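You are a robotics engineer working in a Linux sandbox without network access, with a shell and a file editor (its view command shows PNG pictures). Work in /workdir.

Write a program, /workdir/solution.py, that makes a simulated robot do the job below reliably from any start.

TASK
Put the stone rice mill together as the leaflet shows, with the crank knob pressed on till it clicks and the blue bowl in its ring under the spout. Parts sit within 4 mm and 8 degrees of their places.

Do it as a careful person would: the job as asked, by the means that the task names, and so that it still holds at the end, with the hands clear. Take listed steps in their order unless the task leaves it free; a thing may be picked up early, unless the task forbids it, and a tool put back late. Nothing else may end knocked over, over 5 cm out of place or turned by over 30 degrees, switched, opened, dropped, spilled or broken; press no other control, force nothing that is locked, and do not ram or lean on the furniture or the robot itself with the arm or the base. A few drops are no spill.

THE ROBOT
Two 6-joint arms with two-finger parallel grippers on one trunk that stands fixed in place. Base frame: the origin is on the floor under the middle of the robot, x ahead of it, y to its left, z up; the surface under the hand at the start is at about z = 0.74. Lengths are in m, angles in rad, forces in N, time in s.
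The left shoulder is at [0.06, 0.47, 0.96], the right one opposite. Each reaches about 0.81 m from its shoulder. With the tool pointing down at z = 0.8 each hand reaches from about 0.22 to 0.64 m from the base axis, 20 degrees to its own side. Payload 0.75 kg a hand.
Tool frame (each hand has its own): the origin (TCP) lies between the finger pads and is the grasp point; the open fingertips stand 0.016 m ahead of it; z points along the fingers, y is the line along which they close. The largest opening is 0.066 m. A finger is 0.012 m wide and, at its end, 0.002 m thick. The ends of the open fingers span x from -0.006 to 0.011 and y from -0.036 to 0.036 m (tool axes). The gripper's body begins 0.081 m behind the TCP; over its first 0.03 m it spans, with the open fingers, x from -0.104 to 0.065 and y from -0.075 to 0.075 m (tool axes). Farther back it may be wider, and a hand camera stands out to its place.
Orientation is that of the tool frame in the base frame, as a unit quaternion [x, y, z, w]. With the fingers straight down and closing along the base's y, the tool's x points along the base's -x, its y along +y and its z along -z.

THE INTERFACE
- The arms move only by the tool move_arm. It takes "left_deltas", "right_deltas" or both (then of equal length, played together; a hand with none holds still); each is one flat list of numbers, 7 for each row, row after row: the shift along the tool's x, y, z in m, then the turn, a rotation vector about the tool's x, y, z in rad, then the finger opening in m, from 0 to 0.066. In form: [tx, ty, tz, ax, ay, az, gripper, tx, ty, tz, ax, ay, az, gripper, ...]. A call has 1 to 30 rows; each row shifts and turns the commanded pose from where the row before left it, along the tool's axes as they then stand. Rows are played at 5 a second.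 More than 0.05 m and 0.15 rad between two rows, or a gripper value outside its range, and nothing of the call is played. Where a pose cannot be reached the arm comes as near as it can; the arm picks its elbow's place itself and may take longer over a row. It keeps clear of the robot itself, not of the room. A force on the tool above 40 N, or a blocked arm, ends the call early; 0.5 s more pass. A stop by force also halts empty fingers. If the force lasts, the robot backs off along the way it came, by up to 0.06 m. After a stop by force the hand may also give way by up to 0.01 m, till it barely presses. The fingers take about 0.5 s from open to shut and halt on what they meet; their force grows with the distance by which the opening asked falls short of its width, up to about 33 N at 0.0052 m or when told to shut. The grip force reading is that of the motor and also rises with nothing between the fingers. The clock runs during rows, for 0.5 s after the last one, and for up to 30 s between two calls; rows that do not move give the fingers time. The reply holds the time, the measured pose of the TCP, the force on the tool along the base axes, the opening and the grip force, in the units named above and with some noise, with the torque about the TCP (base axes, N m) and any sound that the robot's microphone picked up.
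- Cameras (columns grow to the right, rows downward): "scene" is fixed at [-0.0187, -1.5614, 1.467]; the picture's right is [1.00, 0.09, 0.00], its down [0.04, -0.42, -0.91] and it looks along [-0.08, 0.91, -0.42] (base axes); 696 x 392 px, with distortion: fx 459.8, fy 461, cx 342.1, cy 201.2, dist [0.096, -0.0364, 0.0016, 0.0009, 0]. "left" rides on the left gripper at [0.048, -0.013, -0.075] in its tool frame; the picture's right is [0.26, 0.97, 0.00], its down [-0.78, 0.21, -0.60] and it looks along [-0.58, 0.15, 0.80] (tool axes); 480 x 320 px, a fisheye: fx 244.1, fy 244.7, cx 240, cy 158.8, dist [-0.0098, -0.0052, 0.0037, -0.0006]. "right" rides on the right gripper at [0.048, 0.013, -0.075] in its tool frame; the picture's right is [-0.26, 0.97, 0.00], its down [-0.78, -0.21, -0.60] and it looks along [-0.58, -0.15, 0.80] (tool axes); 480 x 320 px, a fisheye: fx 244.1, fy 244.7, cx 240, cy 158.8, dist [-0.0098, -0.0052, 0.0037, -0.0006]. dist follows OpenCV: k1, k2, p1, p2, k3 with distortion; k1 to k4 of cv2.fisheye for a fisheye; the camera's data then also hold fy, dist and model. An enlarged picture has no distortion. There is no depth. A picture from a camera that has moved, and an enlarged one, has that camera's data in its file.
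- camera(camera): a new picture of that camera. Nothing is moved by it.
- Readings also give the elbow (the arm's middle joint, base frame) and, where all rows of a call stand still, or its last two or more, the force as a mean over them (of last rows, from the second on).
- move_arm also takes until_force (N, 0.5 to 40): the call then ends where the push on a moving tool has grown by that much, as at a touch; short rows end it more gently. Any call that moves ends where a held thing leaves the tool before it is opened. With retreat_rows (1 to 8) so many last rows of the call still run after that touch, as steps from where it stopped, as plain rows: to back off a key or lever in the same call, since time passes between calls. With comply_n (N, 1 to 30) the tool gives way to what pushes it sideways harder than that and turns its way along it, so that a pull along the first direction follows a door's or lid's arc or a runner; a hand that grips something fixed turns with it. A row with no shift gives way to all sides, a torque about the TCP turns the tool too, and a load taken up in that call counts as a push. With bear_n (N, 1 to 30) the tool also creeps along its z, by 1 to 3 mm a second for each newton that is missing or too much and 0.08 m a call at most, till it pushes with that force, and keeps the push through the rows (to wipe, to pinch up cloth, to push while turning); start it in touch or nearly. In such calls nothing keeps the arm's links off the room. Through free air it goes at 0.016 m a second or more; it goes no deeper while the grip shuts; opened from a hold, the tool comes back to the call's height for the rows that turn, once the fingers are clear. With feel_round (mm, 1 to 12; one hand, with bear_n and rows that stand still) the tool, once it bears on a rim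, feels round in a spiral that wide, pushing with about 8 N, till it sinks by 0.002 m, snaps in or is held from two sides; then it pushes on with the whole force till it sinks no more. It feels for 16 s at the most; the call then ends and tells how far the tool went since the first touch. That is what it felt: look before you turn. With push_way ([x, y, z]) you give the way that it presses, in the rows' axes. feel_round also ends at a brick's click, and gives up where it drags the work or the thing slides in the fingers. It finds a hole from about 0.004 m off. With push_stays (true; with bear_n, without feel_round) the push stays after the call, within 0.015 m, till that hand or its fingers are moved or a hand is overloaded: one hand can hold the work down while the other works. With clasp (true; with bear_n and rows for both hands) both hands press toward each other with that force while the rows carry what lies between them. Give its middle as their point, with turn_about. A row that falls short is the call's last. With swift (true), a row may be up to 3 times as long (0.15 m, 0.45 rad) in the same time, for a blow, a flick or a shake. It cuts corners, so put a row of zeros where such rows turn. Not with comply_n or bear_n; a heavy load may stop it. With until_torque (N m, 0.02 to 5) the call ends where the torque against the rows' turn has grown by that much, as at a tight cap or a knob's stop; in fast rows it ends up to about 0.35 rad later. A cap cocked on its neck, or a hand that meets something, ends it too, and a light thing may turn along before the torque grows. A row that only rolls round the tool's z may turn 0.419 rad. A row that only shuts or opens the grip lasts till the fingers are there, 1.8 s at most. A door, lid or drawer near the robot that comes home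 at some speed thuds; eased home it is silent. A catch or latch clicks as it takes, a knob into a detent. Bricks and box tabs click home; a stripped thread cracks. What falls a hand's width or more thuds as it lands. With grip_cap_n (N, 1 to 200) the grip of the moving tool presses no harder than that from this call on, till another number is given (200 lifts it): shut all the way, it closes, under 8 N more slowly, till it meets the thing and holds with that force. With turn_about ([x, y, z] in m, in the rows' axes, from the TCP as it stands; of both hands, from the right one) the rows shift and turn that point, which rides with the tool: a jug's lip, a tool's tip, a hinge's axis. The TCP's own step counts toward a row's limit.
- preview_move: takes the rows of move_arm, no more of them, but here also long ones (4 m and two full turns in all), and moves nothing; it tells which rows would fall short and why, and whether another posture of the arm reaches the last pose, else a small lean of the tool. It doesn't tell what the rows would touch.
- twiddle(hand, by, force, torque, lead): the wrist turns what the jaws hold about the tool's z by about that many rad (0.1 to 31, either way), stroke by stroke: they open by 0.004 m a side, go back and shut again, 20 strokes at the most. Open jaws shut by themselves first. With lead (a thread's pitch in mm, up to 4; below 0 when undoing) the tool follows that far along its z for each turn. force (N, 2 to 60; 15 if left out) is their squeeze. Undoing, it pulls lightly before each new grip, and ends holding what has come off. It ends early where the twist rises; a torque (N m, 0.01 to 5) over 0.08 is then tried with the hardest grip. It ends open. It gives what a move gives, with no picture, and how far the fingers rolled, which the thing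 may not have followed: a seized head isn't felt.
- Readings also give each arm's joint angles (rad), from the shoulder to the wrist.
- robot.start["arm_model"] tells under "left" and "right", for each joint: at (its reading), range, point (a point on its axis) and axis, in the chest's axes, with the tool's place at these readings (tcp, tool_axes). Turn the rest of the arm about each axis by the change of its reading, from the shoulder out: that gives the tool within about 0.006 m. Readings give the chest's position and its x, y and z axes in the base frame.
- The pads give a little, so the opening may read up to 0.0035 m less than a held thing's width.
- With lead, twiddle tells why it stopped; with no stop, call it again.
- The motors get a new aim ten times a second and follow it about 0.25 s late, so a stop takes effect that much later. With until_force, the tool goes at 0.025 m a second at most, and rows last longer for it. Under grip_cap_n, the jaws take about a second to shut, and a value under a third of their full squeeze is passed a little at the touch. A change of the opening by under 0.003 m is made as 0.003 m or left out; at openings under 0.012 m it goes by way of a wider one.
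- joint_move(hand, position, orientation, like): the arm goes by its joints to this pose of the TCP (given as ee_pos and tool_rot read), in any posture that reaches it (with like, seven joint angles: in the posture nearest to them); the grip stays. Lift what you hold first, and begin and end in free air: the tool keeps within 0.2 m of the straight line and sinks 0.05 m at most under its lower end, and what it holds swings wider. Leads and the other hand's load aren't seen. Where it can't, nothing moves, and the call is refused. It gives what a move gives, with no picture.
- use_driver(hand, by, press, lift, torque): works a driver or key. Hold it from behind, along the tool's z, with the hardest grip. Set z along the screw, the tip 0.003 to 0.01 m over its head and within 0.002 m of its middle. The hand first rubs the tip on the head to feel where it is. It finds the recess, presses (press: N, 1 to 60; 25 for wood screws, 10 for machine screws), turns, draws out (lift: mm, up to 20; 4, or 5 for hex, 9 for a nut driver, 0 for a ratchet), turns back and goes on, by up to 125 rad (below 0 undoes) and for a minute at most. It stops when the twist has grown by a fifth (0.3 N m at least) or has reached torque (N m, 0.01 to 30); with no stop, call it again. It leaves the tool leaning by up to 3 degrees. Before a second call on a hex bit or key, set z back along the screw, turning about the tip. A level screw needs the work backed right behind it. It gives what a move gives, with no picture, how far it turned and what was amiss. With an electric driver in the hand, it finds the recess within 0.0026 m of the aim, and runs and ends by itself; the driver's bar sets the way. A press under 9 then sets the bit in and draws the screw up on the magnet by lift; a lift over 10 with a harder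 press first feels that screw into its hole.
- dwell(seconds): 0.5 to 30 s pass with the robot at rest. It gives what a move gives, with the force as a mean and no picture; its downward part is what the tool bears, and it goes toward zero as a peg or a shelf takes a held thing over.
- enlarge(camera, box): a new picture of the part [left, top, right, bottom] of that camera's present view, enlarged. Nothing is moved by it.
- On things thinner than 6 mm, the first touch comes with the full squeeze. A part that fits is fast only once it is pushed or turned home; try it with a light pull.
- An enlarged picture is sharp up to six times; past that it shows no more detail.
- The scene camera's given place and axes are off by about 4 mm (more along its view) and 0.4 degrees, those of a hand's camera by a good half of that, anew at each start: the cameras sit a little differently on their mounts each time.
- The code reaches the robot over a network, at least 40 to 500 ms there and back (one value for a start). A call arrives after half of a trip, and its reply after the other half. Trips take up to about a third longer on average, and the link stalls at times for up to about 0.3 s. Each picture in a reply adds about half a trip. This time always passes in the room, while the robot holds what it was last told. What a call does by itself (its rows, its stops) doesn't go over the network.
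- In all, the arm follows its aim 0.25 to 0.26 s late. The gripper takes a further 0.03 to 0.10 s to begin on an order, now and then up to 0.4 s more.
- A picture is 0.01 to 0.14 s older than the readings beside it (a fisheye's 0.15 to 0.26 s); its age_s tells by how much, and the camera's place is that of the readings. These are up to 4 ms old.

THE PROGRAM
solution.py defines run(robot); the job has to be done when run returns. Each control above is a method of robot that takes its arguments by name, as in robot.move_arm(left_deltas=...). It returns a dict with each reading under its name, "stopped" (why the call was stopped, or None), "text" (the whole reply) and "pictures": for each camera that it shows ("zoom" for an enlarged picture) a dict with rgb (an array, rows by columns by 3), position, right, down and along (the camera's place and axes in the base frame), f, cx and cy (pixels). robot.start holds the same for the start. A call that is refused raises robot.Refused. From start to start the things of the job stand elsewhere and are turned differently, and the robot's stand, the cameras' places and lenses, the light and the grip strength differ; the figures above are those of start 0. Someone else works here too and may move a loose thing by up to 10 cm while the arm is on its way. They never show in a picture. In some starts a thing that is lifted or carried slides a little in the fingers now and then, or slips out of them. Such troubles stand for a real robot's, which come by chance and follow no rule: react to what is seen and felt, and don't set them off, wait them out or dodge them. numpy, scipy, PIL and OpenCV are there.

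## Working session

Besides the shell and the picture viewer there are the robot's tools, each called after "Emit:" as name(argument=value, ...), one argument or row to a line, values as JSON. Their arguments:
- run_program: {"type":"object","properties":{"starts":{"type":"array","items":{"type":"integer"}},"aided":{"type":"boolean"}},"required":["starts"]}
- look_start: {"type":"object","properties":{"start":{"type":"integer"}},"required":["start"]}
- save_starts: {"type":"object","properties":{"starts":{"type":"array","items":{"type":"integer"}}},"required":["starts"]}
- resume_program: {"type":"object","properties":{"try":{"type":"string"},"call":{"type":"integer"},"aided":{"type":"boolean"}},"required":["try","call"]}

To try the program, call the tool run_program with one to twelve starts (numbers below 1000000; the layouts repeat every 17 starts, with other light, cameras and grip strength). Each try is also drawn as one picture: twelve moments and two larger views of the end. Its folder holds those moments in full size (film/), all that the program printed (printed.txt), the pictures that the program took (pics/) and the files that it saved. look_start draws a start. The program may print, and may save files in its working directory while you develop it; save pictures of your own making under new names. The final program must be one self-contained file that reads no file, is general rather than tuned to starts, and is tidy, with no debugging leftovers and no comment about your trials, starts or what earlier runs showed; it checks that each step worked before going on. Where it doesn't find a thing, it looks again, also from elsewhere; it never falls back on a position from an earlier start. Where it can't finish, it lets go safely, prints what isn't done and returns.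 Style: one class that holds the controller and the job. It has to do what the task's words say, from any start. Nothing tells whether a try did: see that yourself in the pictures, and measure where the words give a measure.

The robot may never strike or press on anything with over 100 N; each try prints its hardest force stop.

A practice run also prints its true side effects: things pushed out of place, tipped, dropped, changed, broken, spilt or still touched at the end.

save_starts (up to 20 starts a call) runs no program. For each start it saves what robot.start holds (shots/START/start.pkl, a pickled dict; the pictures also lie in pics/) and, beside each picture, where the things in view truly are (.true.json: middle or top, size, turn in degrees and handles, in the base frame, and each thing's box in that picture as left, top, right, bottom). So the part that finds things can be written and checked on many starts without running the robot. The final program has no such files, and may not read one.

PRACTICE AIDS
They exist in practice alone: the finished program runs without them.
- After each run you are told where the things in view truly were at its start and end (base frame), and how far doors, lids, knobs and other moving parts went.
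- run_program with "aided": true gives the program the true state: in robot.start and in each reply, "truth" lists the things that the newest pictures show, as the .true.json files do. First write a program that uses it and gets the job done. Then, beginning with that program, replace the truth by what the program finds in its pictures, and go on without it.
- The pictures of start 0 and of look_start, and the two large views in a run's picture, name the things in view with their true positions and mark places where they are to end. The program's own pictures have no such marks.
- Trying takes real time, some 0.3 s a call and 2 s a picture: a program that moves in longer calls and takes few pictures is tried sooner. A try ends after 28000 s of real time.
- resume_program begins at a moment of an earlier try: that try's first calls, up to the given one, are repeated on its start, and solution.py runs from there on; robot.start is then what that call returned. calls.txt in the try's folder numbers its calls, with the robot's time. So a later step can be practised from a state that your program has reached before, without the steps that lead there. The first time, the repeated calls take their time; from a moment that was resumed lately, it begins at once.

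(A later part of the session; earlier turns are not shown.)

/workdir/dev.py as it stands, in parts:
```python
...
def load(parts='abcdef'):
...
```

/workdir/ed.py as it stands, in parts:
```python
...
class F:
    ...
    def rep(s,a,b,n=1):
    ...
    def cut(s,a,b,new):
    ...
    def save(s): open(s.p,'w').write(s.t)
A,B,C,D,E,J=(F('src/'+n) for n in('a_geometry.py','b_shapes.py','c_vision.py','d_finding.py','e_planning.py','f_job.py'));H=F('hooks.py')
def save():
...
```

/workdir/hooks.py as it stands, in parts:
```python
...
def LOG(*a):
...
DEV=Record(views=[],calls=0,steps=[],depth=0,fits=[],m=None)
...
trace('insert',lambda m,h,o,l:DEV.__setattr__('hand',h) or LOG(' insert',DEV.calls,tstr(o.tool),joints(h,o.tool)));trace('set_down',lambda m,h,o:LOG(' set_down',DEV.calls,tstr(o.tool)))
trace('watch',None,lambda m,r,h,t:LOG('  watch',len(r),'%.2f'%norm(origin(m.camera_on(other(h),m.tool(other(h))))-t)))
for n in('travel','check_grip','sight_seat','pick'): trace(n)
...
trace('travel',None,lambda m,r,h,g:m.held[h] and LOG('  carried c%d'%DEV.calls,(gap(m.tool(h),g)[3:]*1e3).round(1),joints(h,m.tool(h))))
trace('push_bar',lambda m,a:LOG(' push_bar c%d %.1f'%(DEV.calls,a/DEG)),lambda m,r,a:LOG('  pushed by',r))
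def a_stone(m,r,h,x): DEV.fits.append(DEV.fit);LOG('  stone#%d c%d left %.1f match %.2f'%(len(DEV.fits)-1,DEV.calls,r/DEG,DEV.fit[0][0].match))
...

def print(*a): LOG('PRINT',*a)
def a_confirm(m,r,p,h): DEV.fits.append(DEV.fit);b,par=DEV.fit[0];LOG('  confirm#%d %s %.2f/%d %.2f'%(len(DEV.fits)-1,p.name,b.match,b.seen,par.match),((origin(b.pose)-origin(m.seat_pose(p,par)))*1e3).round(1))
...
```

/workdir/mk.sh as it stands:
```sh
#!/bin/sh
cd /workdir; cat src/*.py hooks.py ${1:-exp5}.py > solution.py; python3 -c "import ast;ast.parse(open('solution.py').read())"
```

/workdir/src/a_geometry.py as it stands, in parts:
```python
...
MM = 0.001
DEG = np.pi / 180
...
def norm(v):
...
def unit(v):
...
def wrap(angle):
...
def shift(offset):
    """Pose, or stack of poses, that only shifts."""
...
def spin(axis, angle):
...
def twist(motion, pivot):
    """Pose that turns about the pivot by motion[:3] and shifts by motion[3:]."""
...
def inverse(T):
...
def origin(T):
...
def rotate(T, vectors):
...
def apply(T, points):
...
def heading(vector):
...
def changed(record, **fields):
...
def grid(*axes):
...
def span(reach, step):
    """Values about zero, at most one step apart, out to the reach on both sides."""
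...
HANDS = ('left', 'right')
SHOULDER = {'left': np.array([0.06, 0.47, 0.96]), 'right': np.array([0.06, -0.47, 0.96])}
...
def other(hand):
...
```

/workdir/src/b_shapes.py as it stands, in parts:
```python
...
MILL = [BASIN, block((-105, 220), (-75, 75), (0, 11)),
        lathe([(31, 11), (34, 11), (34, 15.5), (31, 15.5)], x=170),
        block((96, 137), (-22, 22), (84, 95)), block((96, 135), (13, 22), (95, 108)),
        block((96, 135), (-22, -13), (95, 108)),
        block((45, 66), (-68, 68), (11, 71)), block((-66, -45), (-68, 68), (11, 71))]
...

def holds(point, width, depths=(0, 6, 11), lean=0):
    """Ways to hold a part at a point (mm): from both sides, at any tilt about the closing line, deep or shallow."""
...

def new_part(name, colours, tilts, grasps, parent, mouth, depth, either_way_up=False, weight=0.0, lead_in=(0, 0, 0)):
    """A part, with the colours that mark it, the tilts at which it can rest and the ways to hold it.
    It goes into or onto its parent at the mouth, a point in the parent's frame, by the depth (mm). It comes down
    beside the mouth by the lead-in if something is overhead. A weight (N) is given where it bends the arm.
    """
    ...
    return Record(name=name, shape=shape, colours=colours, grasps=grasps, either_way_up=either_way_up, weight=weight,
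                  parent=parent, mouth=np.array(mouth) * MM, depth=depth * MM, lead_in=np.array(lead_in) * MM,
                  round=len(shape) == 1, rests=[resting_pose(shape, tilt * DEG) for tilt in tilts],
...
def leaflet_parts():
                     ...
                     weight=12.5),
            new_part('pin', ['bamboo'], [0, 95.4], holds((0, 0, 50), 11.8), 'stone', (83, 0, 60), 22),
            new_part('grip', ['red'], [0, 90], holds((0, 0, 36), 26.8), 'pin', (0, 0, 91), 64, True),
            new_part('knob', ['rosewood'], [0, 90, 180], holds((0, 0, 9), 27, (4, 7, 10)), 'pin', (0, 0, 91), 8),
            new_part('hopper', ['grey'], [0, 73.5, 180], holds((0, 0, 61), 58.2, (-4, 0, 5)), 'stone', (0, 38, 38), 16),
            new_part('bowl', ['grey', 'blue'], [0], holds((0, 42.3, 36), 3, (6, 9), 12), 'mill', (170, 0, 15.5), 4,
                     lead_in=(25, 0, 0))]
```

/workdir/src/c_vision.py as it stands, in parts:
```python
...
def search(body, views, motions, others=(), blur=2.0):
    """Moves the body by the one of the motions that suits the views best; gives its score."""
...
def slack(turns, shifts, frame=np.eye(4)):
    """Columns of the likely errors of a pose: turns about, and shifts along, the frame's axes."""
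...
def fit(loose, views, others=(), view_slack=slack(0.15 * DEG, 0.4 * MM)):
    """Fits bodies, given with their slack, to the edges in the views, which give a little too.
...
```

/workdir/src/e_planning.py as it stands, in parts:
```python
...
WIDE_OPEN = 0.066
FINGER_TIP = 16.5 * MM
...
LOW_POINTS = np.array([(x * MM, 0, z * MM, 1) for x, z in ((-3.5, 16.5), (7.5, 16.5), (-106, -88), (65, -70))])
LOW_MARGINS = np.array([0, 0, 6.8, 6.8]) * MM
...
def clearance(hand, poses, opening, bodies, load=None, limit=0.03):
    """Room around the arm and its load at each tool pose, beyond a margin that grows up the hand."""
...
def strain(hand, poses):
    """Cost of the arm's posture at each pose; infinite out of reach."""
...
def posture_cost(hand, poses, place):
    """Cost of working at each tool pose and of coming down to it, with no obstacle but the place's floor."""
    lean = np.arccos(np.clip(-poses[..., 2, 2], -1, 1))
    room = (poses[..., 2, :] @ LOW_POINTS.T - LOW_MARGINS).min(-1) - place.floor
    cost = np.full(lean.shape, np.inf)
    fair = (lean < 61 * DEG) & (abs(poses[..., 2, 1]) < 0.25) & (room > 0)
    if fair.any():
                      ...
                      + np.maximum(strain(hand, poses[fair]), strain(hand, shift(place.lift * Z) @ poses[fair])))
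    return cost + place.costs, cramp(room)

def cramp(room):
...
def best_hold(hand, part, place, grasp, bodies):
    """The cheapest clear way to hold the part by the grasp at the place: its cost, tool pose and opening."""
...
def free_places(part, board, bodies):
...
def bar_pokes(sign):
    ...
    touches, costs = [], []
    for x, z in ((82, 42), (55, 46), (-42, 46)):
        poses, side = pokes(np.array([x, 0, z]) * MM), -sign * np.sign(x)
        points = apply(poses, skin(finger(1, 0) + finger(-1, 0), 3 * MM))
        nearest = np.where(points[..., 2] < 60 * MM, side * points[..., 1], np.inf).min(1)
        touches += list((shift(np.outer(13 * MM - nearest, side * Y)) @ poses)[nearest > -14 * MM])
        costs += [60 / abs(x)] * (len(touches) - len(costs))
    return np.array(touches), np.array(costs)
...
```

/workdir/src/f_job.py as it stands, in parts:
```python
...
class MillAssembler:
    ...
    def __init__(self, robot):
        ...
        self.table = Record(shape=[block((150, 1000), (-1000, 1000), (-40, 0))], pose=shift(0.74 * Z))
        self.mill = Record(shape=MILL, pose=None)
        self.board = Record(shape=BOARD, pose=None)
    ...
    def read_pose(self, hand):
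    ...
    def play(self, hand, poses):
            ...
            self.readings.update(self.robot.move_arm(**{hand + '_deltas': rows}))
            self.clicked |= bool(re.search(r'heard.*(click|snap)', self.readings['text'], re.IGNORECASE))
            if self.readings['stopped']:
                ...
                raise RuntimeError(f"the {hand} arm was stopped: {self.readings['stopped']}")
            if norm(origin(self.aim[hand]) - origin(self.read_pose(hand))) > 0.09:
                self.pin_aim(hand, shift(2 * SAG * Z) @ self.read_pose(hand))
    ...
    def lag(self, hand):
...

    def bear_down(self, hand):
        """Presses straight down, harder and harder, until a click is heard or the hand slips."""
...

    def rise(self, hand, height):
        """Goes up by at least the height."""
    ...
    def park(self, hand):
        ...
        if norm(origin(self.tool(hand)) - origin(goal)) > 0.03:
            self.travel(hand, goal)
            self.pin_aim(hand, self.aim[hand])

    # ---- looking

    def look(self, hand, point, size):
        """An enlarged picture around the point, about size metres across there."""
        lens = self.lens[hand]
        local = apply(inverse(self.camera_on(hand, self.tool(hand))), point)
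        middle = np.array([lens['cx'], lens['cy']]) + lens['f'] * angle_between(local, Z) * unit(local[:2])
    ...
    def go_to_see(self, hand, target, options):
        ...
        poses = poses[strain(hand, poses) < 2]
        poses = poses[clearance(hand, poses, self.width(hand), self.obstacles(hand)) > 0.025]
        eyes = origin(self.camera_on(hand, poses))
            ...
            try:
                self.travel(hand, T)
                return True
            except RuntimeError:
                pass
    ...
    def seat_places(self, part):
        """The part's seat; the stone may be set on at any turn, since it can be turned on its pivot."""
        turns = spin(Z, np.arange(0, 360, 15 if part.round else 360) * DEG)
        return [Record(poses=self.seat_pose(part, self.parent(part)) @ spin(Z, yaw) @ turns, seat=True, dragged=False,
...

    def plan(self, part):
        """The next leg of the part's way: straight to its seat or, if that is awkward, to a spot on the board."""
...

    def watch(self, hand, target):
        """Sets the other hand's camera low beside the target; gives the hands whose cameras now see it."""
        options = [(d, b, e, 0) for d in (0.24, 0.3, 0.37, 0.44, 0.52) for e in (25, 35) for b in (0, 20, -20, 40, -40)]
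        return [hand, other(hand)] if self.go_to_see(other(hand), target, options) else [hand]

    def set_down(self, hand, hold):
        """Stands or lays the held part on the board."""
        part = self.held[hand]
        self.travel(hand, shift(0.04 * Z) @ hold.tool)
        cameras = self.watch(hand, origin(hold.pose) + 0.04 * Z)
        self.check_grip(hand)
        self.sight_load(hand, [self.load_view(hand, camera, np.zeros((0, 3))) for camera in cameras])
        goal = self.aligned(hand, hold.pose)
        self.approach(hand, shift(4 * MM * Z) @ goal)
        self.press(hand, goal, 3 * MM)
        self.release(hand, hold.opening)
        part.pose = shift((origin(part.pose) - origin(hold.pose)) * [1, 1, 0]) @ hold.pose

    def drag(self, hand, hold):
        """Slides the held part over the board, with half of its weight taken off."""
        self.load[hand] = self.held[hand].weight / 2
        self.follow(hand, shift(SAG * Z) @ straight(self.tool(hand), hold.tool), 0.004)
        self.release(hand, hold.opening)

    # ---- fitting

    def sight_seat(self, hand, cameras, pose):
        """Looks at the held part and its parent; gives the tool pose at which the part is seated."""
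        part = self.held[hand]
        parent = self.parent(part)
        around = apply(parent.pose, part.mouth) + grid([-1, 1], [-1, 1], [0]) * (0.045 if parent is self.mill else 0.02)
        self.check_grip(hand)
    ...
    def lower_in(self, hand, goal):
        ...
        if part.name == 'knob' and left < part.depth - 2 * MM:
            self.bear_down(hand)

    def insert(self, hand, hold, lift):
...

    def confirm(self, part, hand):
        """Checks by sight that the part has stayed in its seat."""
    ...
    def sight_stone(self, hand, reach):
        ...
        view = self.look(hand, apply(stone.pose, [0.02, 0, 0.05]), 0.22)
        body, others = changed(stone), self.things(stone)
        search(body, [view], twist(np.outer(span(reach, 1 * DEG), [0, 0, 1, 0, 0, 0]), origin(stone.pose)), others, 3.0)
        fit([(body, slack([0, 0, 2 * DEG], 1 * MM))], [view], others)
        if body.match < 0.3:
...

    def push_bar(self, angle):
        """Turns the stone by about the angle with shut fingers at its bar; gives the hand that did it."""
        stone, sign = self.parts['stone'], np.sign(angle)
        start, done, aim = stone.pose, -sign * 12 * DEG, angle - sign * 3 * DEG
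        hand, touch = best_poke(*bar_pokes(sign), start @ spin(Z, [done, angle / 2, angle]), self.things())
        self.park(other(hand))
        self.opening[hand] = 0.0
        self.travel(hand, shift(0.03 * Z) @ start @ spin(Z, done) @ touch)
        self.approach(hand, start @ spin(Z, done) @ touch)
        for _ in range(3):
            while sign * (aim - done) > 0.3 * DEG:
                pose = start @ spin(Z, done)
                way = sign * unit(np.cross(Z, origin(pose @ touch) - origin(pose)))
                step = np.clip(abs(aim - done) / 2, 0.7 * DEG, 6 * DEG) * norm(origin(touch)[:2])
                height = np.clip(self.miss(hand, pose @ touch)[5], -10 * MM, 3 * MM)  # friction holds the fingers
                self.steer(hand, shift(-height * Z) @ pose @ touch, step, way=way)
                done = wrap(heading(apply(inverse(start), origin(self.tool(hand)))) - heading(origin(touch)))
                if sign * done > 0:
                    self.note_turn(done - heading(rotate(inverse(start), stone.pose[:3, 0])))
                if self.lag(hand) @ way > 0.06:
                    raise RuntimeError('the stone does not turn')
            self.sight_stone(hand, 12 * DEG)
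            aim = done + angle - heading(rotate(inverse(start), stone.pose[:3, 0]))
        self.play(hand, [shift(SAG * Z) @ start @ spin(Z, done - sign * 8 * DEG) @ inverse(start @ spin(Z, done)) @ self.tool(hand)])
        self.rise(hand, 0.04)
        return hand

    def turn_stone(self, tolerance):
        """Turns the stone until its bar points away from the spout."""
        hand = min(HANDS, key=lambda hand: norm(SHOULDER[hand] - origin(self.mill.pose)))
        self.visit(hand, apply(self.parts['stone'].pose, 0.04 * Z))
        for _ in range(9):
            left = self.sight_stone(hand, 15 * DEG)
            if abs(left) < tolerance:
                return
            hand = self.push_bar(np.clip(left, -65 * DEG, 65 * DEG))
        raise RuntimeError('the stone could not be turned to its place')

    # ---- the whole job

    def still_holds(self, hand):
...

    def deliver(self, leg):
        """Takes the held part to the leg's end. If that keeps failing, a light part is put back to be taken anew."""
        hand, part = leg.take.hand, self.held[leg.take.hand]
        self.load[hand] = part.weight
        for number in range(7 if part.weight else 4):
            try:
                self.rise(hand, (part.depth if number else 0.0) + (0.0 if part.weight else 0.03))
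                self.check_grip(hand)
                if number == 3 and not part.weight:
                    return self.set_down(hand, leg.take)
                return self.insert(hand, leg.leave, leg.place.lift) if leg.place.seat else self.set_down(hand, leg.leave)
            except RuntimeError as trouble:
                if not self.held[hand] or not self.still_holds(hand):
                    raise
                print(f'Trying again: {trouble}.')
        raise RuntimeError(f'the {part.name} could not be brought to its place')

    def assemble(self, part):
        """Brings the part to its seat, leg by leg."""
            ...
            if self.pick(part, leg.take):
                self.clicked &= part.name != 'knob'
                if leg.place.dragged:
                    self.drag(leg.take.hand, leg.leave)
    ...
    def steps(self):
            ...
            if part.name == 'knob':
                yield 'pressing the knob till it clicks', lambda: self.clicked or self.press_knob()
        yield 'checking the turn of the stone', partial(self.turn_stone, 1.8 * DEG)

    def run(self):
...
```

```bash
cd /workdir; export OMP_NUM_THREADS=1; python3 st.py 028_start3 790 805; echo; python3 st.py 028_start8 508 517;  grep -E '^    s(79[0-9]|80[0-5]) ' runs/028_start3/log.txt
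```

```text
792 z want 1024.0 tool 1025.4 aim 1045.6 q [-683  647  826  -89 1096  158] aim-q [ -9 -35   9   0 -14   0]
793 z want 1024.0 tool 1017.1 aim 1044.0 q [-682  646  855 -103 1073  188] aim-q [ -8 -40  -2  -2  -3  -3]
796 z want 1011.4 tool 1015.8 aim 1042.5 q [-683  637  877 -120 1062  210] aim-q [ -5 -40  -2   4  -7  -8]
797 z want 1011.4 tool 1014.4 aim 1040.9 q [-680  632  892 -121 1044  217] aim-q [ -4 -40  -2   0  -5  -3]
798 z want 1011.4 tool 1014.6 aim 1039.4 q [-680  631  894 -121 1041  217] aim-q [ -1 -42   8  -6 -12   6]
799 z want 1011.4 tool 1012.2 aim 1037.9 q [-679  628  906 -123 1034  219] aim-q [  1 -43   7  -9 -13  10]
800 z want 1011.4 tool 1010.9 aim 1036.4 q [-674  630  907 -138 1033  238] aim-q [ -3 -46  15   2 -22  -2]
801 z want 1003.9 tool 1009.5 aim 1034.4 q [-674  628  917 -140 1021  239] aim-q [ -3 -45  13   3 -17  -2]
802 z want 1003.9 tool 1006.2 aim 1032.4 q [-674  622  938 -140 1007  242] aim-q [ -3 -39  -1   2  -9  -4]
803 z want 1003.9 tool 1006.6 aim 1030.4 q [-675  620  941 -136 1002  239] aim-q [ -2 -37   3  -2 -11   1]
804 z want 1003.9 tool 1005.1 aim 1028.4 q [-674  623  942 -140  998  244] aim-q [ -3 -40   8   1 -14  -3]
805 z want 1003.9 tool 1005.1 aim 1026.4 q [-674  617  955 -141  985  245] aim-q [ -3 -34   2   2  -7  -3]

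509 z want 1022.4 tool 1032.3 aim 1045.6 q [-786  709  770   -4  900   17] aim-q [ -3 -25  12  -1 -14   0]
510 z want 1022.4 tool 1025.4 aim 1043.1 q [-789  708  791   -1  887   15] aim-q [ -2 -37  24  -1 -25   4]
511 z want 1022.4 tool 1014.8 aim 1041.6 q [-788  704  831   -5  858   22] aim-q [ -3 -41   6   6 -11  -2]
514 z want 1009.7 tool 1011.4 aim 1040.0 q [-789  699  852    5  838   18] aim-q [ -2 -48  15  -3 -20   4]
515 z want 1009.7 tool 1010.5 aim 1038.4 q [-789  688  881   -1  809   22] aim-q [ -2 -42   5   1 -11  -4]
516 z want 1002.2 tool 1010.4 aim 1036.4 q [-789  684  889   -3  798   21] aim-q [ -2 -39   3   3  -7  -2]
517 z want 1002.2 tool 1010.3 aim 1034.4 q [-789  683  893   -2  793   21] aim-q [ -2 -38   5   2  -9  -2]
    s792 err [-1.1 -2.9 -1.2] [-0.1 -1.9  0.1] aim [-1.6 -5.6 20.2] F [16.  1.  4.]
    s793 err [-0.6 -1.   7.1] [-0.3 -2.1  1.4] aim [-2.  -5.6 27. ] F [25.  1.  5.]
    s796 err [ 0.1  2.8 -4.3] [ 0.1 -1.1  1.1] aim [-1.4 -2.7 26.7] F [25.  1.  3.]
    s797 err [-0.4  1.1 -2.9] [-0.1 -0.7  1.1] aim [-1.7 -2.4 26.5] F [25.  2.  4.]
    s798 err [-0.5  1.  -3.2] [-0.1 -0.6  1.1] aim [-2.  -1.7 24.8] F [23.  2.  4.]
    s799 err [ 0.3  0.9 -0.7] [-0.1 -0.7  1.2] aim [-1.6 -1.  25.7] F [25.  2.  4.]
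    s800 err [0.2 0.2 0.6] [ 0.2 -0.7  1.8] aim [-1.5 -1.2 25.5] F [24.  0.  3.]
    s801 err [-0.3  0.  -5.6] [ 0.3 -0.4  1.7] aim [-1.9 -1.3 24.9] F [23.  1.  3.]
    s802 err [ 1.  -0.2 -2.3] [ 0.2 -0.4  1.7] aim [-0.6 -1.5 26.2] F [24.  1.  3.]
    s803 err [ 0.6 -0.3 -2.7] [ 0.  -0.2  1.6] aim [-0.8 -1.6 23.8] F [21.  1.  3.]
    s804 err [ 0.  -0.2 -1.2] [ 0.1 -0.2  1.8] aim [-1.3 -1.5 23.2] F [23.  2.  3.]
    s805 err [ 0.2 -0.2 -1.2] [0.1 0.2 1.7] aim [-1.  -1.5 21.3] F [23.  1.  4.]
```

```bash
cd /workdir; cp -r src src_c6a; python3 - <<'E'
from ed import *
B.rep("holds((0, 0, 50), 11.8), 'stone', (83, 0, 60), 22)","holds((0, 0, 50), 11.8), 'stone', (83, 0, 60), 20)")
B.rep("'pin', (0, 0, 91), 8)","'pin', (0, 0, 91), 7)")
B.cut("def holds(","def new_part",'''def holds(point, width, depths=(0, 6, 11), leans=(0,)):
    """Ways to hold a part at a point (mm): from both sides, at any tilt about the closing line, deep or shallow."""
    side, tilt, depth, lean = grid([1, -1] if any(point[:2]) else [1], np.arange(-175, 181, 5) * DEG, depths, leans).T
    x, y, z = np.array(point) * MM
    anchor = shift(np.c_[x + 0 * side, y * side, z + 0 * side]) @ spin(X, -lean * DEG * side)
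    facing = spin(Z, np.pi * (side < 0) * (y == 0))
    return Record(poses=anchor @ facing @ spin(Y, np.pi - tilt) @ shift(-2 * MM * X - np.outer(depth, Z) * MM),
                  costs=0.04 * (depth - depths[0]) + 0.08 * (lean - leans[0]), width=width * MM)


''')
B.rep("3, (6, 9), 12), 'mill'","3, (6, 9), (12, 20)), 'mill'")
E.rep("(lean < 61 * DEG) & (abs(poses[..., 2, 1]) < 0.25)","(lean < 61 * DEG) & (abs(poses[..., 2, 1]) < 0.36)")
E.cut("    for x, z in ((82, 42)","        poses, side","    for x, z, cost in ((86, 30, 0.0), (84, 42, 0.5), (56, 46, 1.5), (-38, 46, 4.0)):\n")
E.rep("[nearest > -14 * MM])\n        costs += [60 / abs(x)] * (len(touches) - len(costs))","[nearest > -22 * MM])\n        costs += [cost] * (len(touches) - len(costs))")
J.rep("self.mill = Record(shape=MILL, pose=None)","self.mill = Record(shape=MILL, pose=None, round=False)")
J.rep('''            self.travel(hand, goal)
            self.pin_aim(hand, self.aim[hand])
''','''            self.travel(hand, goal)
            self.pin_aim(hand, self.aim[hand])
        self.clear_view(hand)

    def clear_view(self, hand):
        """Opens empty fingers, which are otherwise in the camera's way."""
        if self.opening[hand] < WIDE_OPEN and not self.held[hand]:
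            self.set_fingers(hand, WIDE_OPEN)
''')
J.rep("poses = poses[clearance(hand, poses, self.width(hand), self.obstacles(hand)) > 0.025]","poses = poses[clearance(hand, poses, WIDE_OPEN, self.obstacles(hand)) > 0.025]")
J.rep('''                self.travel(hand, T)
                return True''','''                self.travel(hand, T)
                self.clear_view(hand)
                return True''')
J.cut("    def set_down(","    def drag(",'''    def set_down(self, hand, hold):
        """Stands or lays the held part on the board."""
        part = self.held[hand]
        self.travel(hand, shift(0.04 * Z) @ hold.pose @ inverse(part.in_hand))
        cameras = self.watch(hand, origin(hold.pose) + 0.04 * Z)
        self.check_grip(hand)
        self.sight_load(hand, [self.load_view(hand, camera, np.zeros((0, 3))) for camera in cameras])
        goal = self.aligned(hand, hold.pose)
        self.approach(hand, shift(4 * MM * Z) @ goal)
        self.press(hand, goal, 3 * MM)
        self.release(hand, hold.opening)
        part.pose = shift((origin(part.pose) - origin(hold.pose)) * [1, 1, 0]) @ hold.pose

    def put_aside(self, hand):
        """Sets the held part down on a free spot of the board, from where it can be taken anew."""
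        part, bodies = self.held[hand], self.things()
        part.pose = self.tool(hand) @ part.in_hand
        hold = min((best_hold(hand, part, place, inverse(part.in_hand), bodies)
                    for place in free_places(part, self.board, bodies[2:])), key=lambda hold: hold.cost, default=None)
        if hold is None or hold.cost == np.inf:
            raise RuntimeError(f'there is no free spot for the {part.name}')
        self.rise(hand, part.depth + 0.02)
        self.park(other(hand))
        self.set_down(hand, hold)

''')
J.cut("    def sight_seat(","    def confirm(",'''    def sight_seat(self, hand, cameras, target, pose):
        """Looks at the held part and its target, the parent as last seen; gives the tool pose that seats the part."""
        part = self.held[hand]
        around = apply(target.pose, part.mouth) + grid([-1, 1], [-1, 1], [0]) * (0.045 if part.parent == 'mill' else 0.02)
        self.play(hand, [self.aimed(hand)] * 2)  # lets the arm come to rest
        self.check_grip(hand)
        seen, = self.sight_load(hand, [self.load_view(hand, camera, around) for camera in cameras], target)
        if part.match < 0.3 or seen.seen > 15 and seen.match < 0.35:
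            raise RuntimeError(f'the {part.name} and its seat could not be lined up')
        target.pose = seen.pose
        return self.aligned(hand, shift(origin(self.seat_pose(part, target)) - origin(pose)) @ pose)

    def lower_in(self, hand, goal):
        """Lowers the held part into its seat by feel, and frees it where it sticks."""
        part = self.held[hand]
        self.approach(hand, shift((part.depth - 0.5 * MM) * Z) @ goal)
        left, tries = self.press(hand, goal, 3 * MM), 0
        while left > 2 * MM and tries < 3:
            before, entered = left, left < part.depth - 5 * MM
            self.wiggle(hand, (2 + tries) * MM)
            left = self.press(hand, goal, (3 if entered else 1.5) * MM)
            tries = 0 if left < before - 2 * MM else tries + 1

    def insert(self, hand, hold, lift):
        """Lines the held part up over its seat, lowers it in and lets go."""
        part = self.held[hand]
        parent = self.parent(part)
        aside, lean = rotate(parent.pose, part.lead_in), (1.2 if parent.round else 0.3) * DEG
        self.travel(hand, shift(aside + (lift + SAG) * Z) @ hold.pose @ inverse(part.in_hand))
        cameras = self.watch(hand, origin(hold.pose) + part.depth * Z)
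        target = changed(parent, source=parent, slack=slack([lean, lean, 1 * DEG], 1 * MM))
        seated_tool = partial(self.sight_seat, hand, cameras, target, hold.pose)
        goal = shift((part.depth + 14 * MM) * Z) @ seated_tool()
        self.approach(hand, shift(aside) @ goal)
        if aside.any():
            self.approach(hand, goal, -unit(aside))
        self.lower_in(hand, seated_tool())
        miss = self.miss(hand, seated_tool())
        if -miss[5] > max(0.45 * part.depth, 2.5 * MM) or norm(miss[3:5]) > 5 * MM:
            raise RuntimeError(f'the {part.name} did not go in')
        if part.name == 'knob':
            self.clicked = False
            self.bear_down(hand, 3 * MM)
        self.release(hand, hold.opening)
        seat = self.seat_pose(part, parent)
        part.pose = seat @ spin(Z, heading(rotate(inverse(seat), part.pose[:3, 0])))
        self.confirm(part, cameras[-1])

''')
J.cut("    def bear_down(","    def rise(",'''    def bear_down(self, hand, slip):
        """Presses straight down, harder and harder, until a click is heard or the hand slips down that far."""
        aim, height = self.aimed(hand), self.tool(hand)[2, 3]
        try:
            for force in range(4, 25, 2):
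                if self.clicked or self.tool(hand)[2, 3] < height - slip:
                    break
                self.load[hand] = -force
                self.play(hand, [aim] * 2)
        except RuntimeError as trouble:
            print(f'While pressing: {trouble}.')
            aim = self.aimed(hand)
        self.load[hand] = 0.0
        self.play(hand, [aim] * 2)

''')
J.rep("        self.bear_down(hand)\n        self.rise(hand, 0.03)","        self.bear_down(hand, 8 * MM)\n        self.rise(hand, 0.03)")
J.cut("    def push_bar(","    # ---- the whole job",'''    def push_bar(self, angle):
        """Turns the stone by about the angle with shut fingers at its bar, while the other hand watches."""
        stone, sign = self.parts['stone'], np.sign(angle)
        start, done, aim = stone.pose, -sign * 12 * DEG, angle - sign * 3 * DEG
        hand, touch = best_poke(*bar_pokes(sign), start @ spin(Z, [done, angle / 2, angle]), self.things())
        self.park(other(hand))
        self.opening[hand] = 0.0
        self.travel(hand, shift(0.04 * Z) @ start @ spin(Z, done) @ touch)
        watched = len(self.watch(hand, apply(start, 0.05 * Z), (50, 35))) > 1
        self.approach(hand, start @ spin(Z, done) @ touch)
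        for _ in range(3 if watched else 1):
            while sign * (aim - done) > 0.3 * DEG:
                pose = start @ spin(Z, done)
                way = sign * unit(np.cross(Z, origin(pose @ touch) - origin(pose)))
                if self.lag(hand) @ way > 0.07:
                    break
                step = np.clip(abs(aim - done) / 2, 0.7 * DEG, 6 * DEG) * norm(origin(touch)[:2])
                height = np.clip(self.miss(hand, pose @ touch)[5], -7 * MM, 3 * MM)  # friction holds the fingers
                self.steer(hand, shift(-height * Z) @ pose @ touch, step, way=way)
                done = wrap(heading(apply(inverse(start), origin(self.tool(hand)))) - heading(origin(touch)))
                if sign * done > 0:
                    self.note_turn(done - heading(rotate(inverse(start), stone.pose[:3, 0])))
            if watched:
                self.sight_stone(other(hand), 20 * DEG)
                aim = done + np.clip(angle - heading(rotate(inverse(start), stone.pose[:3, 0])), -12 * DEG, 12 * DEG)
        self.play(hand, [shift(SAG * Z) @ twist(np.r_[-sign * 8 * DEG * Z, 0, 0, 0], origin(start)) @ self.tool(hand)])
        self.rise(hand, 0.05)

    def turn_stone(self, tolerance):
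        """Turns the stone until its bar points away from the spout."""
        hand = min(HANDS, key=lambda hand: norm(SHOULDER[hand] - origin(self.mill.pose)))
        for _ in range(9):
            self.visit(hand, apply(self.parts['stone'].pose, 0.04 * Z))
            left = self.sight_stone(hand, 80 * DEG)
            if abs(left) < tolerance:
                return
            self.push_bar(np.clip(left, -50 * DEG, 50 * DEG))
        raise RuntimeError('the stone could not be turned to its place')

''')
J.cut("    def watch(","        return [hand, other",'''    def watch(self, hand, target, elevations=(25, 35)):
        """Sets the other hand's camera beside the target; gives the hands whose cameras now see it."""
        options = [(d, b, e, 0) for d in (0.24, 0.3, 0.37, 0.44, 0.52) for e in elevations for b in (0, 20, -20, 40, -40)]
''')
J.cut("    def deliver(","    def assemble(",'''    def deliver(self, leg):
        """Takes the held part to the leg's end, trying again for as long as it stays in the fingers."""
        hand, part = leg.take.hand, self.held[leg.take.hand]
        self.load[hand] = part.weight
        for number in range(7 if part.weight else 4):
            try:
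                self.rise(hand, (part.depth if number else 0.0) + (0.0 if part.weight else 0.03))
                self.check_grip(hand)
                return self.insert(hand, leg.leave, leg.place.lift) if leg.place.seat else self.set_down(hand, leg.leave)
            except RuntimeError as trouble:
                if not self.held[hand] or not self.still_holds(hand):
                    raise
                print(f'Trying again: {trouble}.')
        if not part.weight:
            self.put_aside(hand)
        raise RuntimeError(f'the {part.name} could not be brought to its place')

''')
J.rep("                self.clicked &= part.name != 'knob'\n","")
J.rep('''            self.clicked |= bool(''','''            self.clicked |= self.load[hand] < 0 and bool(''') if 0 else None
H.rep("def print(*a): LOG('PRINT',*a)","class Abort(Exception): pass\nDEV.troubles=0\ndef print(*a):\n    LOG('PRINT',*a);DEV.troubles+=1 if a[0].startswith('Trying') else 3 if a[0].startswith('Trouble') else 0\n    if DEV.troubles>MAXTROUBLE: raise Abort()\nMAXTROUBLE=8")
H.rep("lambda m,r,a:LOG('  pushed by',r))","lambda m,r,a:LOG('  pushed'))")
H.rep("lambda m,r,h,t:LOG('  watch'","lambda m,r,h,t,*a:LOG('  watch'")
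H.t+='''
_bp=best_poke
def best_poke(*a):
    h,t=_bp(*a);LOG('  poke',h,(apply(t,[.002,0,FINGER_TIP])*1e3).round(),t[:3,2].round(2));return h,t
'''
save()
E
cat t27.py; cat t26.py; cat t22.py
```

```text
from t22 import *
P={sg:bar_pokes(sg) for sg in(1,-1)}
for s in map(int,sys.argv[1:]):
    m=mk(s);out=[]
    for n in('peg','bush','stone'): m.parts[n].pose=m.seat_pose(m.parts[n],m.parent(m.parts[n]))
    seat=m.parts['stone'].pose
    for off in(-135,-70,-35,-5,5,35,70,135,None,None):
        if off is None:
            off=4 if len(out)%2 else -4;m.parts['stone'].pose=seat@spin(Z,off*DEG)
            for n in('pin','grip','knob','hopper'): m.parts[n].pose=m.seat_pose(m.parts[n],m.parent(m.parts[n]))
        st=m.parts['stone'].pose=seat@spin(Z,off*DEG);a=np.clip(-off,-65,65)*DEG;sg=np.sign(a)
        try: h,t=best_poke(*P[sg],st@spin(Z,[-sg*12*DEG,a/2,a]),m.things());out.append('%d:%s%.0f/%.0f°'%(off,h[0],apply(t,[0,0,.0165])[0]*1e3,np.arccos(-t[2,2])/DEG))
        except RuntimeError: out.append('%d:NONE'%off)
    print(s,*out,flush=True)
from t22 import *
m=mk(9);p=m.parts['bowl']
for n,q in m.parts.items():
    if q is not p: q.pose=m.seat_pose(q,m.parent(q))
seat=m.seat_pose(p,m.mill);print(origin(seat));B=m.things(p)
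for lean in(12,20,28):
    g=holds((0,42.3,36),3,(6,),lean).poses;out=[]
    for yaw in range(0,360,5):
        T=seat@spin(Z,yaw*DEG)@g;q=joints('left',T);ok=(joint_room(q)>0)&(T[:,2,2]<-.35)
        if ok.any():
            c=clearance('left',T[ok],.015,B);out+=[(round(ci*1e3,1),int(heading(origin(t)-origin(seat))/DEG),f('left',t)) for ci,t in zip(c,T[ok])]
    print(lean,*sorted(out,reverse=True)[:12:2],sep='\n  ')
# offline: stone plans and routes
from t16 import *
import dev
G=load('abcdef');globals().update(G)
def mk(s):
    m=MillAssembler.__new__(MillAssembler);m.mill,m.board,m.parts=world(s);m.leaflet=Record(shape=LEAFLET,pose=m.board.pose);m.table=Record(shape=[block((150,1000),(-1000,1000),(-40,0))],pose=shift(.74*Z));m.held=dict.fromkeys(HANDS);return m
f=lambda h,T:'%.0f°%s %s'%(np.arccos(-T[2,2])/DEG,'^' if T[2,0]>.02 else '',' '.join('%.2f'%x for x in joints(h,T)[1:5]))
if __name__=='__main__':
  names=sys.argv[1].split(',')
  for s in map(int,sys.argv[2:]):
    m=mk(s)
    for n,p in m.parts.items():
      for leg in range(4 if n in names else 0):
        t=time.time()
        try: pl=m.plan(p)
        except RuntimeError as e: print(s,n,e);break
        h=pl.take;g=inverse(h.pose)@h.tool;d=pl.leave;t=time.time()-t;p.in_hand=inverse(g)
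        st=raised(h.hand,h.tool,h.tool[2,3]+(.012 if p.weight else .035));st=hoisted(h.hand,np.array([h.tool,st]))[1] if p.weight else st
        end=shift((pl.place.lift+SAG if pl.place.seat else .04)*Z+(rotate(m.parent(p).pose,p.lead_in) if pl.place.seat else 0))@d.tool;t2=time.time();r=st[None] if pl.place.dragged else route(h.hand,st,end,p.grasps.width,m.things(p),p)
        print(s,n,h.hand[0],"drag"*pl.place.dragged,'%.1f'%pl.cost,'[%s]>[%s]'%(f(h.hand,h.tool),f(h.hand,end)),'yaw%.0f'%(heading((inverse(m.seat_pose(p,m.parent(p)))@d.pose)[:3,0])/DEG) if pl.place.seat else origin(d.pose)[:2],'%.0fs'%t,'NOROUTE' if r is None else 'route q2min %.2f off %.0f'%(joints(h.hand,r)[:,2].min(),norm(origin(r[-1])-origin(end))*1e3),'%.0fs'%(time.time()-t2),flush=True)
        p.pose=d.pose
        if pl.place.seat: break
      p.pose=m.seat_pose(p,m.parent(p))
```

```bash
cd /workdir; export OMP_NUM_THREADS=1; python3 - <<'E'
from ed import *
B.rep("costs=0.04 * (depth - depths[0]) + 0.08 * (lean - leans[0])","costs=0.04 * (depth - depths[0])")
E.cut("    lean = np.arccos(np.clip(-poses","    return cost + place.costs",'''    lean, cant = np.arccos(np.clip(-poses[..., 2, 2], -1, 1)), abs(poses[..., 2, 1])
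    room = (poses[..., 2, :] @ LOW_POINTS.T - LOW_MARGINS).min(-1) - place.floor
    cost = 0.5 * lean ** 2 + lean ** 4 + 0.5 * np.maximum(poses[..., 2, 0], 0) + 8 * np.maximum(cant - 0.21, 0)
    fair = (lean < 61 * DEG) & (cant < 0.36) & (room > 0)
    cost[~fair] = np.inf
    if fair.any():
        cost[fair] += np.maximum(strain(hand, poses[fair]), strain(hand, shift(place.lift * Z) @ poses[fair]))
''')
J.cut("        body, others = changed(stone), self.things(stone)","        fit([(body, slack([0, 0, 2 * DEG]",'''        others, nudges = self.things(stone), twist(np.outer(span(7 * DEG, 1 * DEG), np.r_[Z, 0, 0, 0]), origin(stone.pose))
        body = max((changed(stone, pose=stone.pose @ spin(Z, yaw)) for yaw in span(reach, 12 * DEG)),
                   key=lambda body: search(body, [view], nudges, others, 3.0))
''')
J.rep("self.sight_stone(other(hand), 20 * DEG)","self.sight_stone(other(hand), 12 * DEG)").rep("self.sight_stone(hand, 80 * DEG)","self.sight_stone(hand, np.pi)")
save()
E
sed -i 's/-65,65/-50,50/; s/out.append(.%d:%s%.0f\/%.0f°.%(off,h\[0\],apply(t,\[0,0,.0165\])\[0\]\*1e3,/out.append("%d:%s%.0f,%.0f\/%.0f°"%(off,h[0],*apply(t,[0.002,0,.0165])[[0,2]]*1e3,/; s/-135,-70,-35,-5,5,35,70,135/-135,-85,-45,-5,5,45,85,135/' t27.py; (python3 t27.py 0 2 3 4 6 9 12 16 > /tmp/o1 & python3 t22.py bowl 9 0 1 2 3 12 > /tmp/o2; wait; cat /tmp/o1 /tmp/o2)
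```

```text
0 -135:r86,30/30° -85:r84,42/35° -45:r56,46/30° -5:r56,46/30° 5:l86,30/10° 45:l86,30/15° 85:r86,30/15° 135:r86,30/0° -4:NONE 4:l86,30/25°
2 -135:l84,42/40° -85:l-38,46/25° -45:l-38,46/25° -5:l-38,46/20° 5:l86,30/35° 45:l86,30/35° 85:l86,30/25° 135:l86,30/10° -4:NONE 4:l86,30/45°
3 -135:r86,30/45° -85:r-38,46/30° -45:r-38,46/25° -5:r-38,46/20° 5:l86,30/20° 45:l86,30/25° 85:r86,30/25° 135:r86,30/10° -4:NONE 4:l86,30/25°
4 -135:l86,30/30° -85:l84,42/25° -45:l84,42/20° -5:l86,30/5° 5:l86,30/0° 45:l86,30/0° 85:l86,30/0° 135:l86,30/10° -4:l86,30/25° 4:l86,30/25°
6 -135:l56,46/30° -85:l56,46/25° -45:l56,46/25° -5:l84,42/15° 5:l86,30/0° 45:l86,30/0° 85:l86,30/10° 135:r86,30/40° -4:l84,42/35° 4:l86,30/25°
9 -135:l84,42/20° -85:l86,30/0° -45:l86,30/0° -5:l86,30/0° 5:l86,30/0° 45:l86,30/10° 85:l84,42/25° 135:l84,42/25° -4:l86,30/25° 4:l86,30/25°
12 -135:r86,30/35° -85:r-38,46/30° -45:r-38,46/20° -5:r-38,46/20° 5:l86,30/25° 45:l86,30/30° 85:r86,30/25° 135:r86,30/10° -4:NONE 4:l86,30/25°
16 -135:r84,42/50° -85:l-38,46/40° -45:r-38,46/25° -5:r-38,46/25° 5:l86,30/20° 45:l86,30/20° 85:r86,30/30° 135:r86,30/15° -4:NONE 4:l86,30/25°
9 bowl l  6.6 [44° 0.92 1.19 -0.92 0.61]>[44° 1.33 0.20 -0.52 1.03] yaw150 10s NOROUTE 0s
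0 bowl r  1.4 [13° 0.46 1.90 0.30 0.66]>[13° 0.51 1.59 0.25 0.95] yaw-75 0s route q2min 1.59 off 0 0s
1 bowl r  1.5 [16° 0.49 1.87 0.11 0.53]>[16° 0.46 1.69 0.26 0.81] yaw-75 0s route q2min 1.69 off 0 0s
2 bowl r  1.5 [16° 0.45 1.93 0.29 0.55]>[16° 0.74 1.19 0.08 0.95] yaw0 0s route q2min 1.19 off 0 0s
3 bowl r  1.4 [12° 0.45 1.91 0.30 0.78]>[12° 0.69 1.26 0.23 1.18] yaw-75 0s route q2min 1.26 off 0 0s
12 bowl r  1.4 [12° 0.31 2.17 0.35 0.62]>[12° 0.74 1.18 0.22 1.23] yaw-75 0s route q2min 1.18 off 0 0s
```

```bash
cd /workdir; export OMP_NUM_THREADS=1; python3 - <<'E'
from ed import *
B.rep("weight=0.0, lead_in=(0, 0, 0)):","weight=0.0, lead_ins=((0, 0, 0),)):")
B.rep("beside the mouth by the lead-in if something is overhead","beside the mouth by a lead-in if something is overhead")
B.rep("lead_in=np.array(lead_in) * MM","lead_ins=np.array(lead_ins) * MM")
B.rep("lead_in=(25, 0, 0))]","lead_ins=((25, 0, 0), (12, 48, 0), (12, -48, 0), (-10, 72, 0), (-10, -72, 0)))]")
J.rep('''        aside, lean = rotate(parent.pose, part.lead_in), (1.2 if parent.round else 0.3) * DEG
        self.travel(hand, shift(aside + (lift + SAG) * Z) @ hold.pose @ inverse(part.in_hand))
''','''        above, lean = shift(lift * Z) @ hold.pose @ inverse(part.in_hand), (1.2 if parent.round else 0.3) * DEG
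        aside = min(rotate(parent.pose, part.lead_ins), key=lambda aside: strain(hand, shift(aside) @ above) + 20 * norm(aside)
                    + cramp(clearance(hand, shift(aside - 0.02 * Z) @ above, self.width(hand), self.things())))
        self.travel(hand, shift(aside + SAG * Z) @ above)
''')
J.rep("origin(self.read_pose(hand))) > 0.09:","origin(self.read_pose(hand))) > 0.12:").rep("if self.lag(hand) @ way > 0.07:","if self.lag(hand) @ way > 0.09:")
J.cut("        turns = spin(Z, np.arange(0, 360, 15 if part.round","    def plan(",'''        seat, turns = self.seat_pose(part, self.parent(part)), spin(Z, np.arange(0, 360, 15 if part.round else 360) * DEG)
        places = []
        for yaw in [0.0] if part.round else np.arange(-180, 180, 5) * DEG:
            bar_end = apply(seat @ spin(Z, np.linspace(0, yaw)), 0.09 * X)  # it is hard to push where it is far away
            places.append(Record(poses=seat @ spin(Z, yaw) @ turns, seat=True, dragged=False, floor=0.0,
                                 costs=(yaw != 0) * (0.3 + 0.3 * abs(yaw) + 20 * max(bar_end[:, 0].max() - 0.55, 0)),
                                 lift=part.depth + (0.02 if part.weight else 0.03)))
        return places

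''')
J.rep('''self.clicked or self.press_knob()
        yield 'checking the turn of the stone', partial(self.turn_stone, 1.8 * DEG)
''','''self.clicked or self.press_knob()
                yield 'checking the turn of the stone', partial(self.turn_stone, 2 * DEG)
''')
save()
E
sed -i 's/rotate(m.parent(p).pose,p.lead_in) if/min(rotate(m.parent(p).pose,p.lead_ins),key=lambda a:strain(h.hand,shift(a+pl.place.lift*Z)@d.tool)+20*norm(a)+cramp(clearance(h.hand,shift(a+(pl.place.lift-.02)*Z)@d.tool,.003,m.things(p)))) if/' t22.py
sed -i "s/for n in('pin','grip','knob','hopper')/for n in('pin','grip','knob')/" t27.py
(python3 t22.py stone 0 1 2 3 4 5 6 7 8 > /tmp/o1 & (python3 t22.py bowl 9; python3 t22.py stone 9 10 11 12 13 14 15 16) > /tmp/o2; wait; cat /tmp/o1 /tmp/o2; python3 t27.py 0 2 3 12 16 | cut -d' ' -f1,10-)
```

```text
0 stone l  3.3 [30° 0.55 1.76 -0.73 0.73]>[30° 0.80 0.72 -0.04 1.10] yaw35 3s route q2min 0.72 off 0 1s
1 stone l  3.3 [35° 0.70 1.49 -0.71 1.08]>[35° 0.74 0.86 -0.01 0.93] yaw40 3s route q2min 0.86 off 0 1s
2 stone l drag 7.6 [20° 1.04 0.73 0.35 1.32]>[20° 0.80 1.06 0.24 1.01] [0.65 0.36] 2s route q2min 0.69 off 28 0s
2 stone l  4.2 [45° 0.76 1.47 1.11 0.56]>[45° 0.88 0.69 0.73 1.25] yaw0 3s route q2min 0.69 off 0 1s
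3 stone l  5.2 [10° 0.66 1.43 0.10 0.89]>[10° 0.72 1.18 -0.18 1.24] [0.36 0.03] 4s route q2min 0.90 off 0 1s
3 stone r  3.3 [30° 0.70 1.46 -0.40 0.53]>[30° 0.72 0.87 0.01 1.03] yaw135 2s route q2min 0.87 off 0 1s
4 stone l  2.2 [0° 0.68 1.40 0.00 1.07]>[0° 0.77 0.70 -0.00 1.68] yaw0 1s route q2min 0.70 off 0 1s
5 stone l  5.0 [5° 0.79 1.19 -0.02 1.08]>[5° 0.85 0.93 -0.05 1.43] [0.58 0.29] 3s route q2min 0.93 off 0 0s
5 stone l  3.0 [30° 0.65 1.55 0.63 0.66]>[30° 0.75 0.81 -0.01 1.05] yaw45 3s route q2min 0.81 off 0 1s
6 stone l  2.8 [15° 0.74 1.30 0.29 1.14]>[15° 0.77 0.72 -0.17 1.46] yaw15 1s route q2min 0.72 off 0 1s
7 stone l  4.2 [30° 0.82 1.22 0.12 0.58]>[30° 0.85 0.64 -0.01 1.13] yaw55 3s route q2min 0.64 off 0 1s
8 stone l  6.4 [25° 0.69 1.44 -0.48 0.78]>[25° 0.75 1.19 0.37 1.45] [0.36 0.09] 7s route q2min 1.19 off 0 0s
8 stone r  3.8 [35° 0.79 1.32 -0.05 0.42]>[35° 0.81 0.74 -0.58 1.38] yaw70 3s route q2min 0.74 off 0 1s
9 bowl l  6.6 [44° 0.92 1.19 -0.92 0.61]>[44° 0.93 0.99 -0.76 0.77] yaw150 9s route q2min 0.99 off 0 1s
9 stone l  1.7 [5° 0.64 1.47 -0.02 0.94]>[5° 0.68 0.86 0.05 1.53] yaw0 1s route q2min 0.86 off 0 1s
10 stone l  4.0 [30° 0.85 1.16 -0.49 1.38]>[30° 0.88 0.58 -0.11 1.17] yaw30 3s route q2min 0.58 off 0 1s
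11 stone l  3.9 [5° 0.79 1.19 -0.05 1.09]>[5° 0.83 0.97 0.07 1.39] [ 0.31 -0.02] 3s route q2min 0.97 off 0 0s
11 stone r  2.0 [5° 0.69 1.36 -0.00 1.00]>[5° 0.71 0.78 0.07 1.59] yaw0 1s route q2min 0.78 off 0 1s
12 stone l  5.4 [20° 0.70 1.40 -0.08 0.70]>[20° 0.77 1.12 -0.36 1.28] [0.36 0.02] 3s route q2min 0.87 off 0 1s
12 stone r  3.2 [25° 0.71 1.40 -0.27 0.64]>[25° 0.78 0.73 -0.01 1.19] yaw130 3s route q2min 0.73 off 0 1s
13 stone l  3.2 [25° 0.76 1.31 0.34 1.37]>[25° 0.79 0.72 -0.21 1.25] yaw25 3s route q2min 0.72 off 0 1s
14 stone l  6.5 [5°^ 0.89 0.99 -0.08 1.22]>[5°^ 0.93 0.77 0.06 1.50] [0.59 0.29] 3s route q2min 0.77 off 0 0s
14 stone l  4.2 [35° 0.69 1.51 -0.79 0.69]>[35° 0.78 0.80 -0.03 0.95] yaw50 3s route q2min 0.80 off 0 1s
15 stone l  3.3 [25° 0.53 1.73 0.56 0.68]>[25° 0.55 1.13 -0.39 1.65] yaw-40 4s route q2min 1.13 off 0 1s
16 stone l  5.5 [5° 0.76 1.23 -0.01 1.06]>[5° 0.82 0.99 0.07 1.38] [0.56 0.25] 2s route q2min 0.99 off 0 0s
16 stone l  3.7 [40° 0.72 1.50 -0.90 0.87]>[40° 0.78 0.83 0.02 0.83] yaw45 2s route q2min 0.83 off 0 1s
0 -4:r56,46/30° 4:l86,30/25°
2 -4:l-38,46/20° 4:l86,30/35°
3 -4:r-38,46/20° 4:l86,30/25°
12 -4:r-38,46/20° 4:l86,30/25°
16 -4:r-38,46/25° 4:l86,30/25°
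```

```bash
cd /workdir; ./mk.sh
```

```text
(no output)
```

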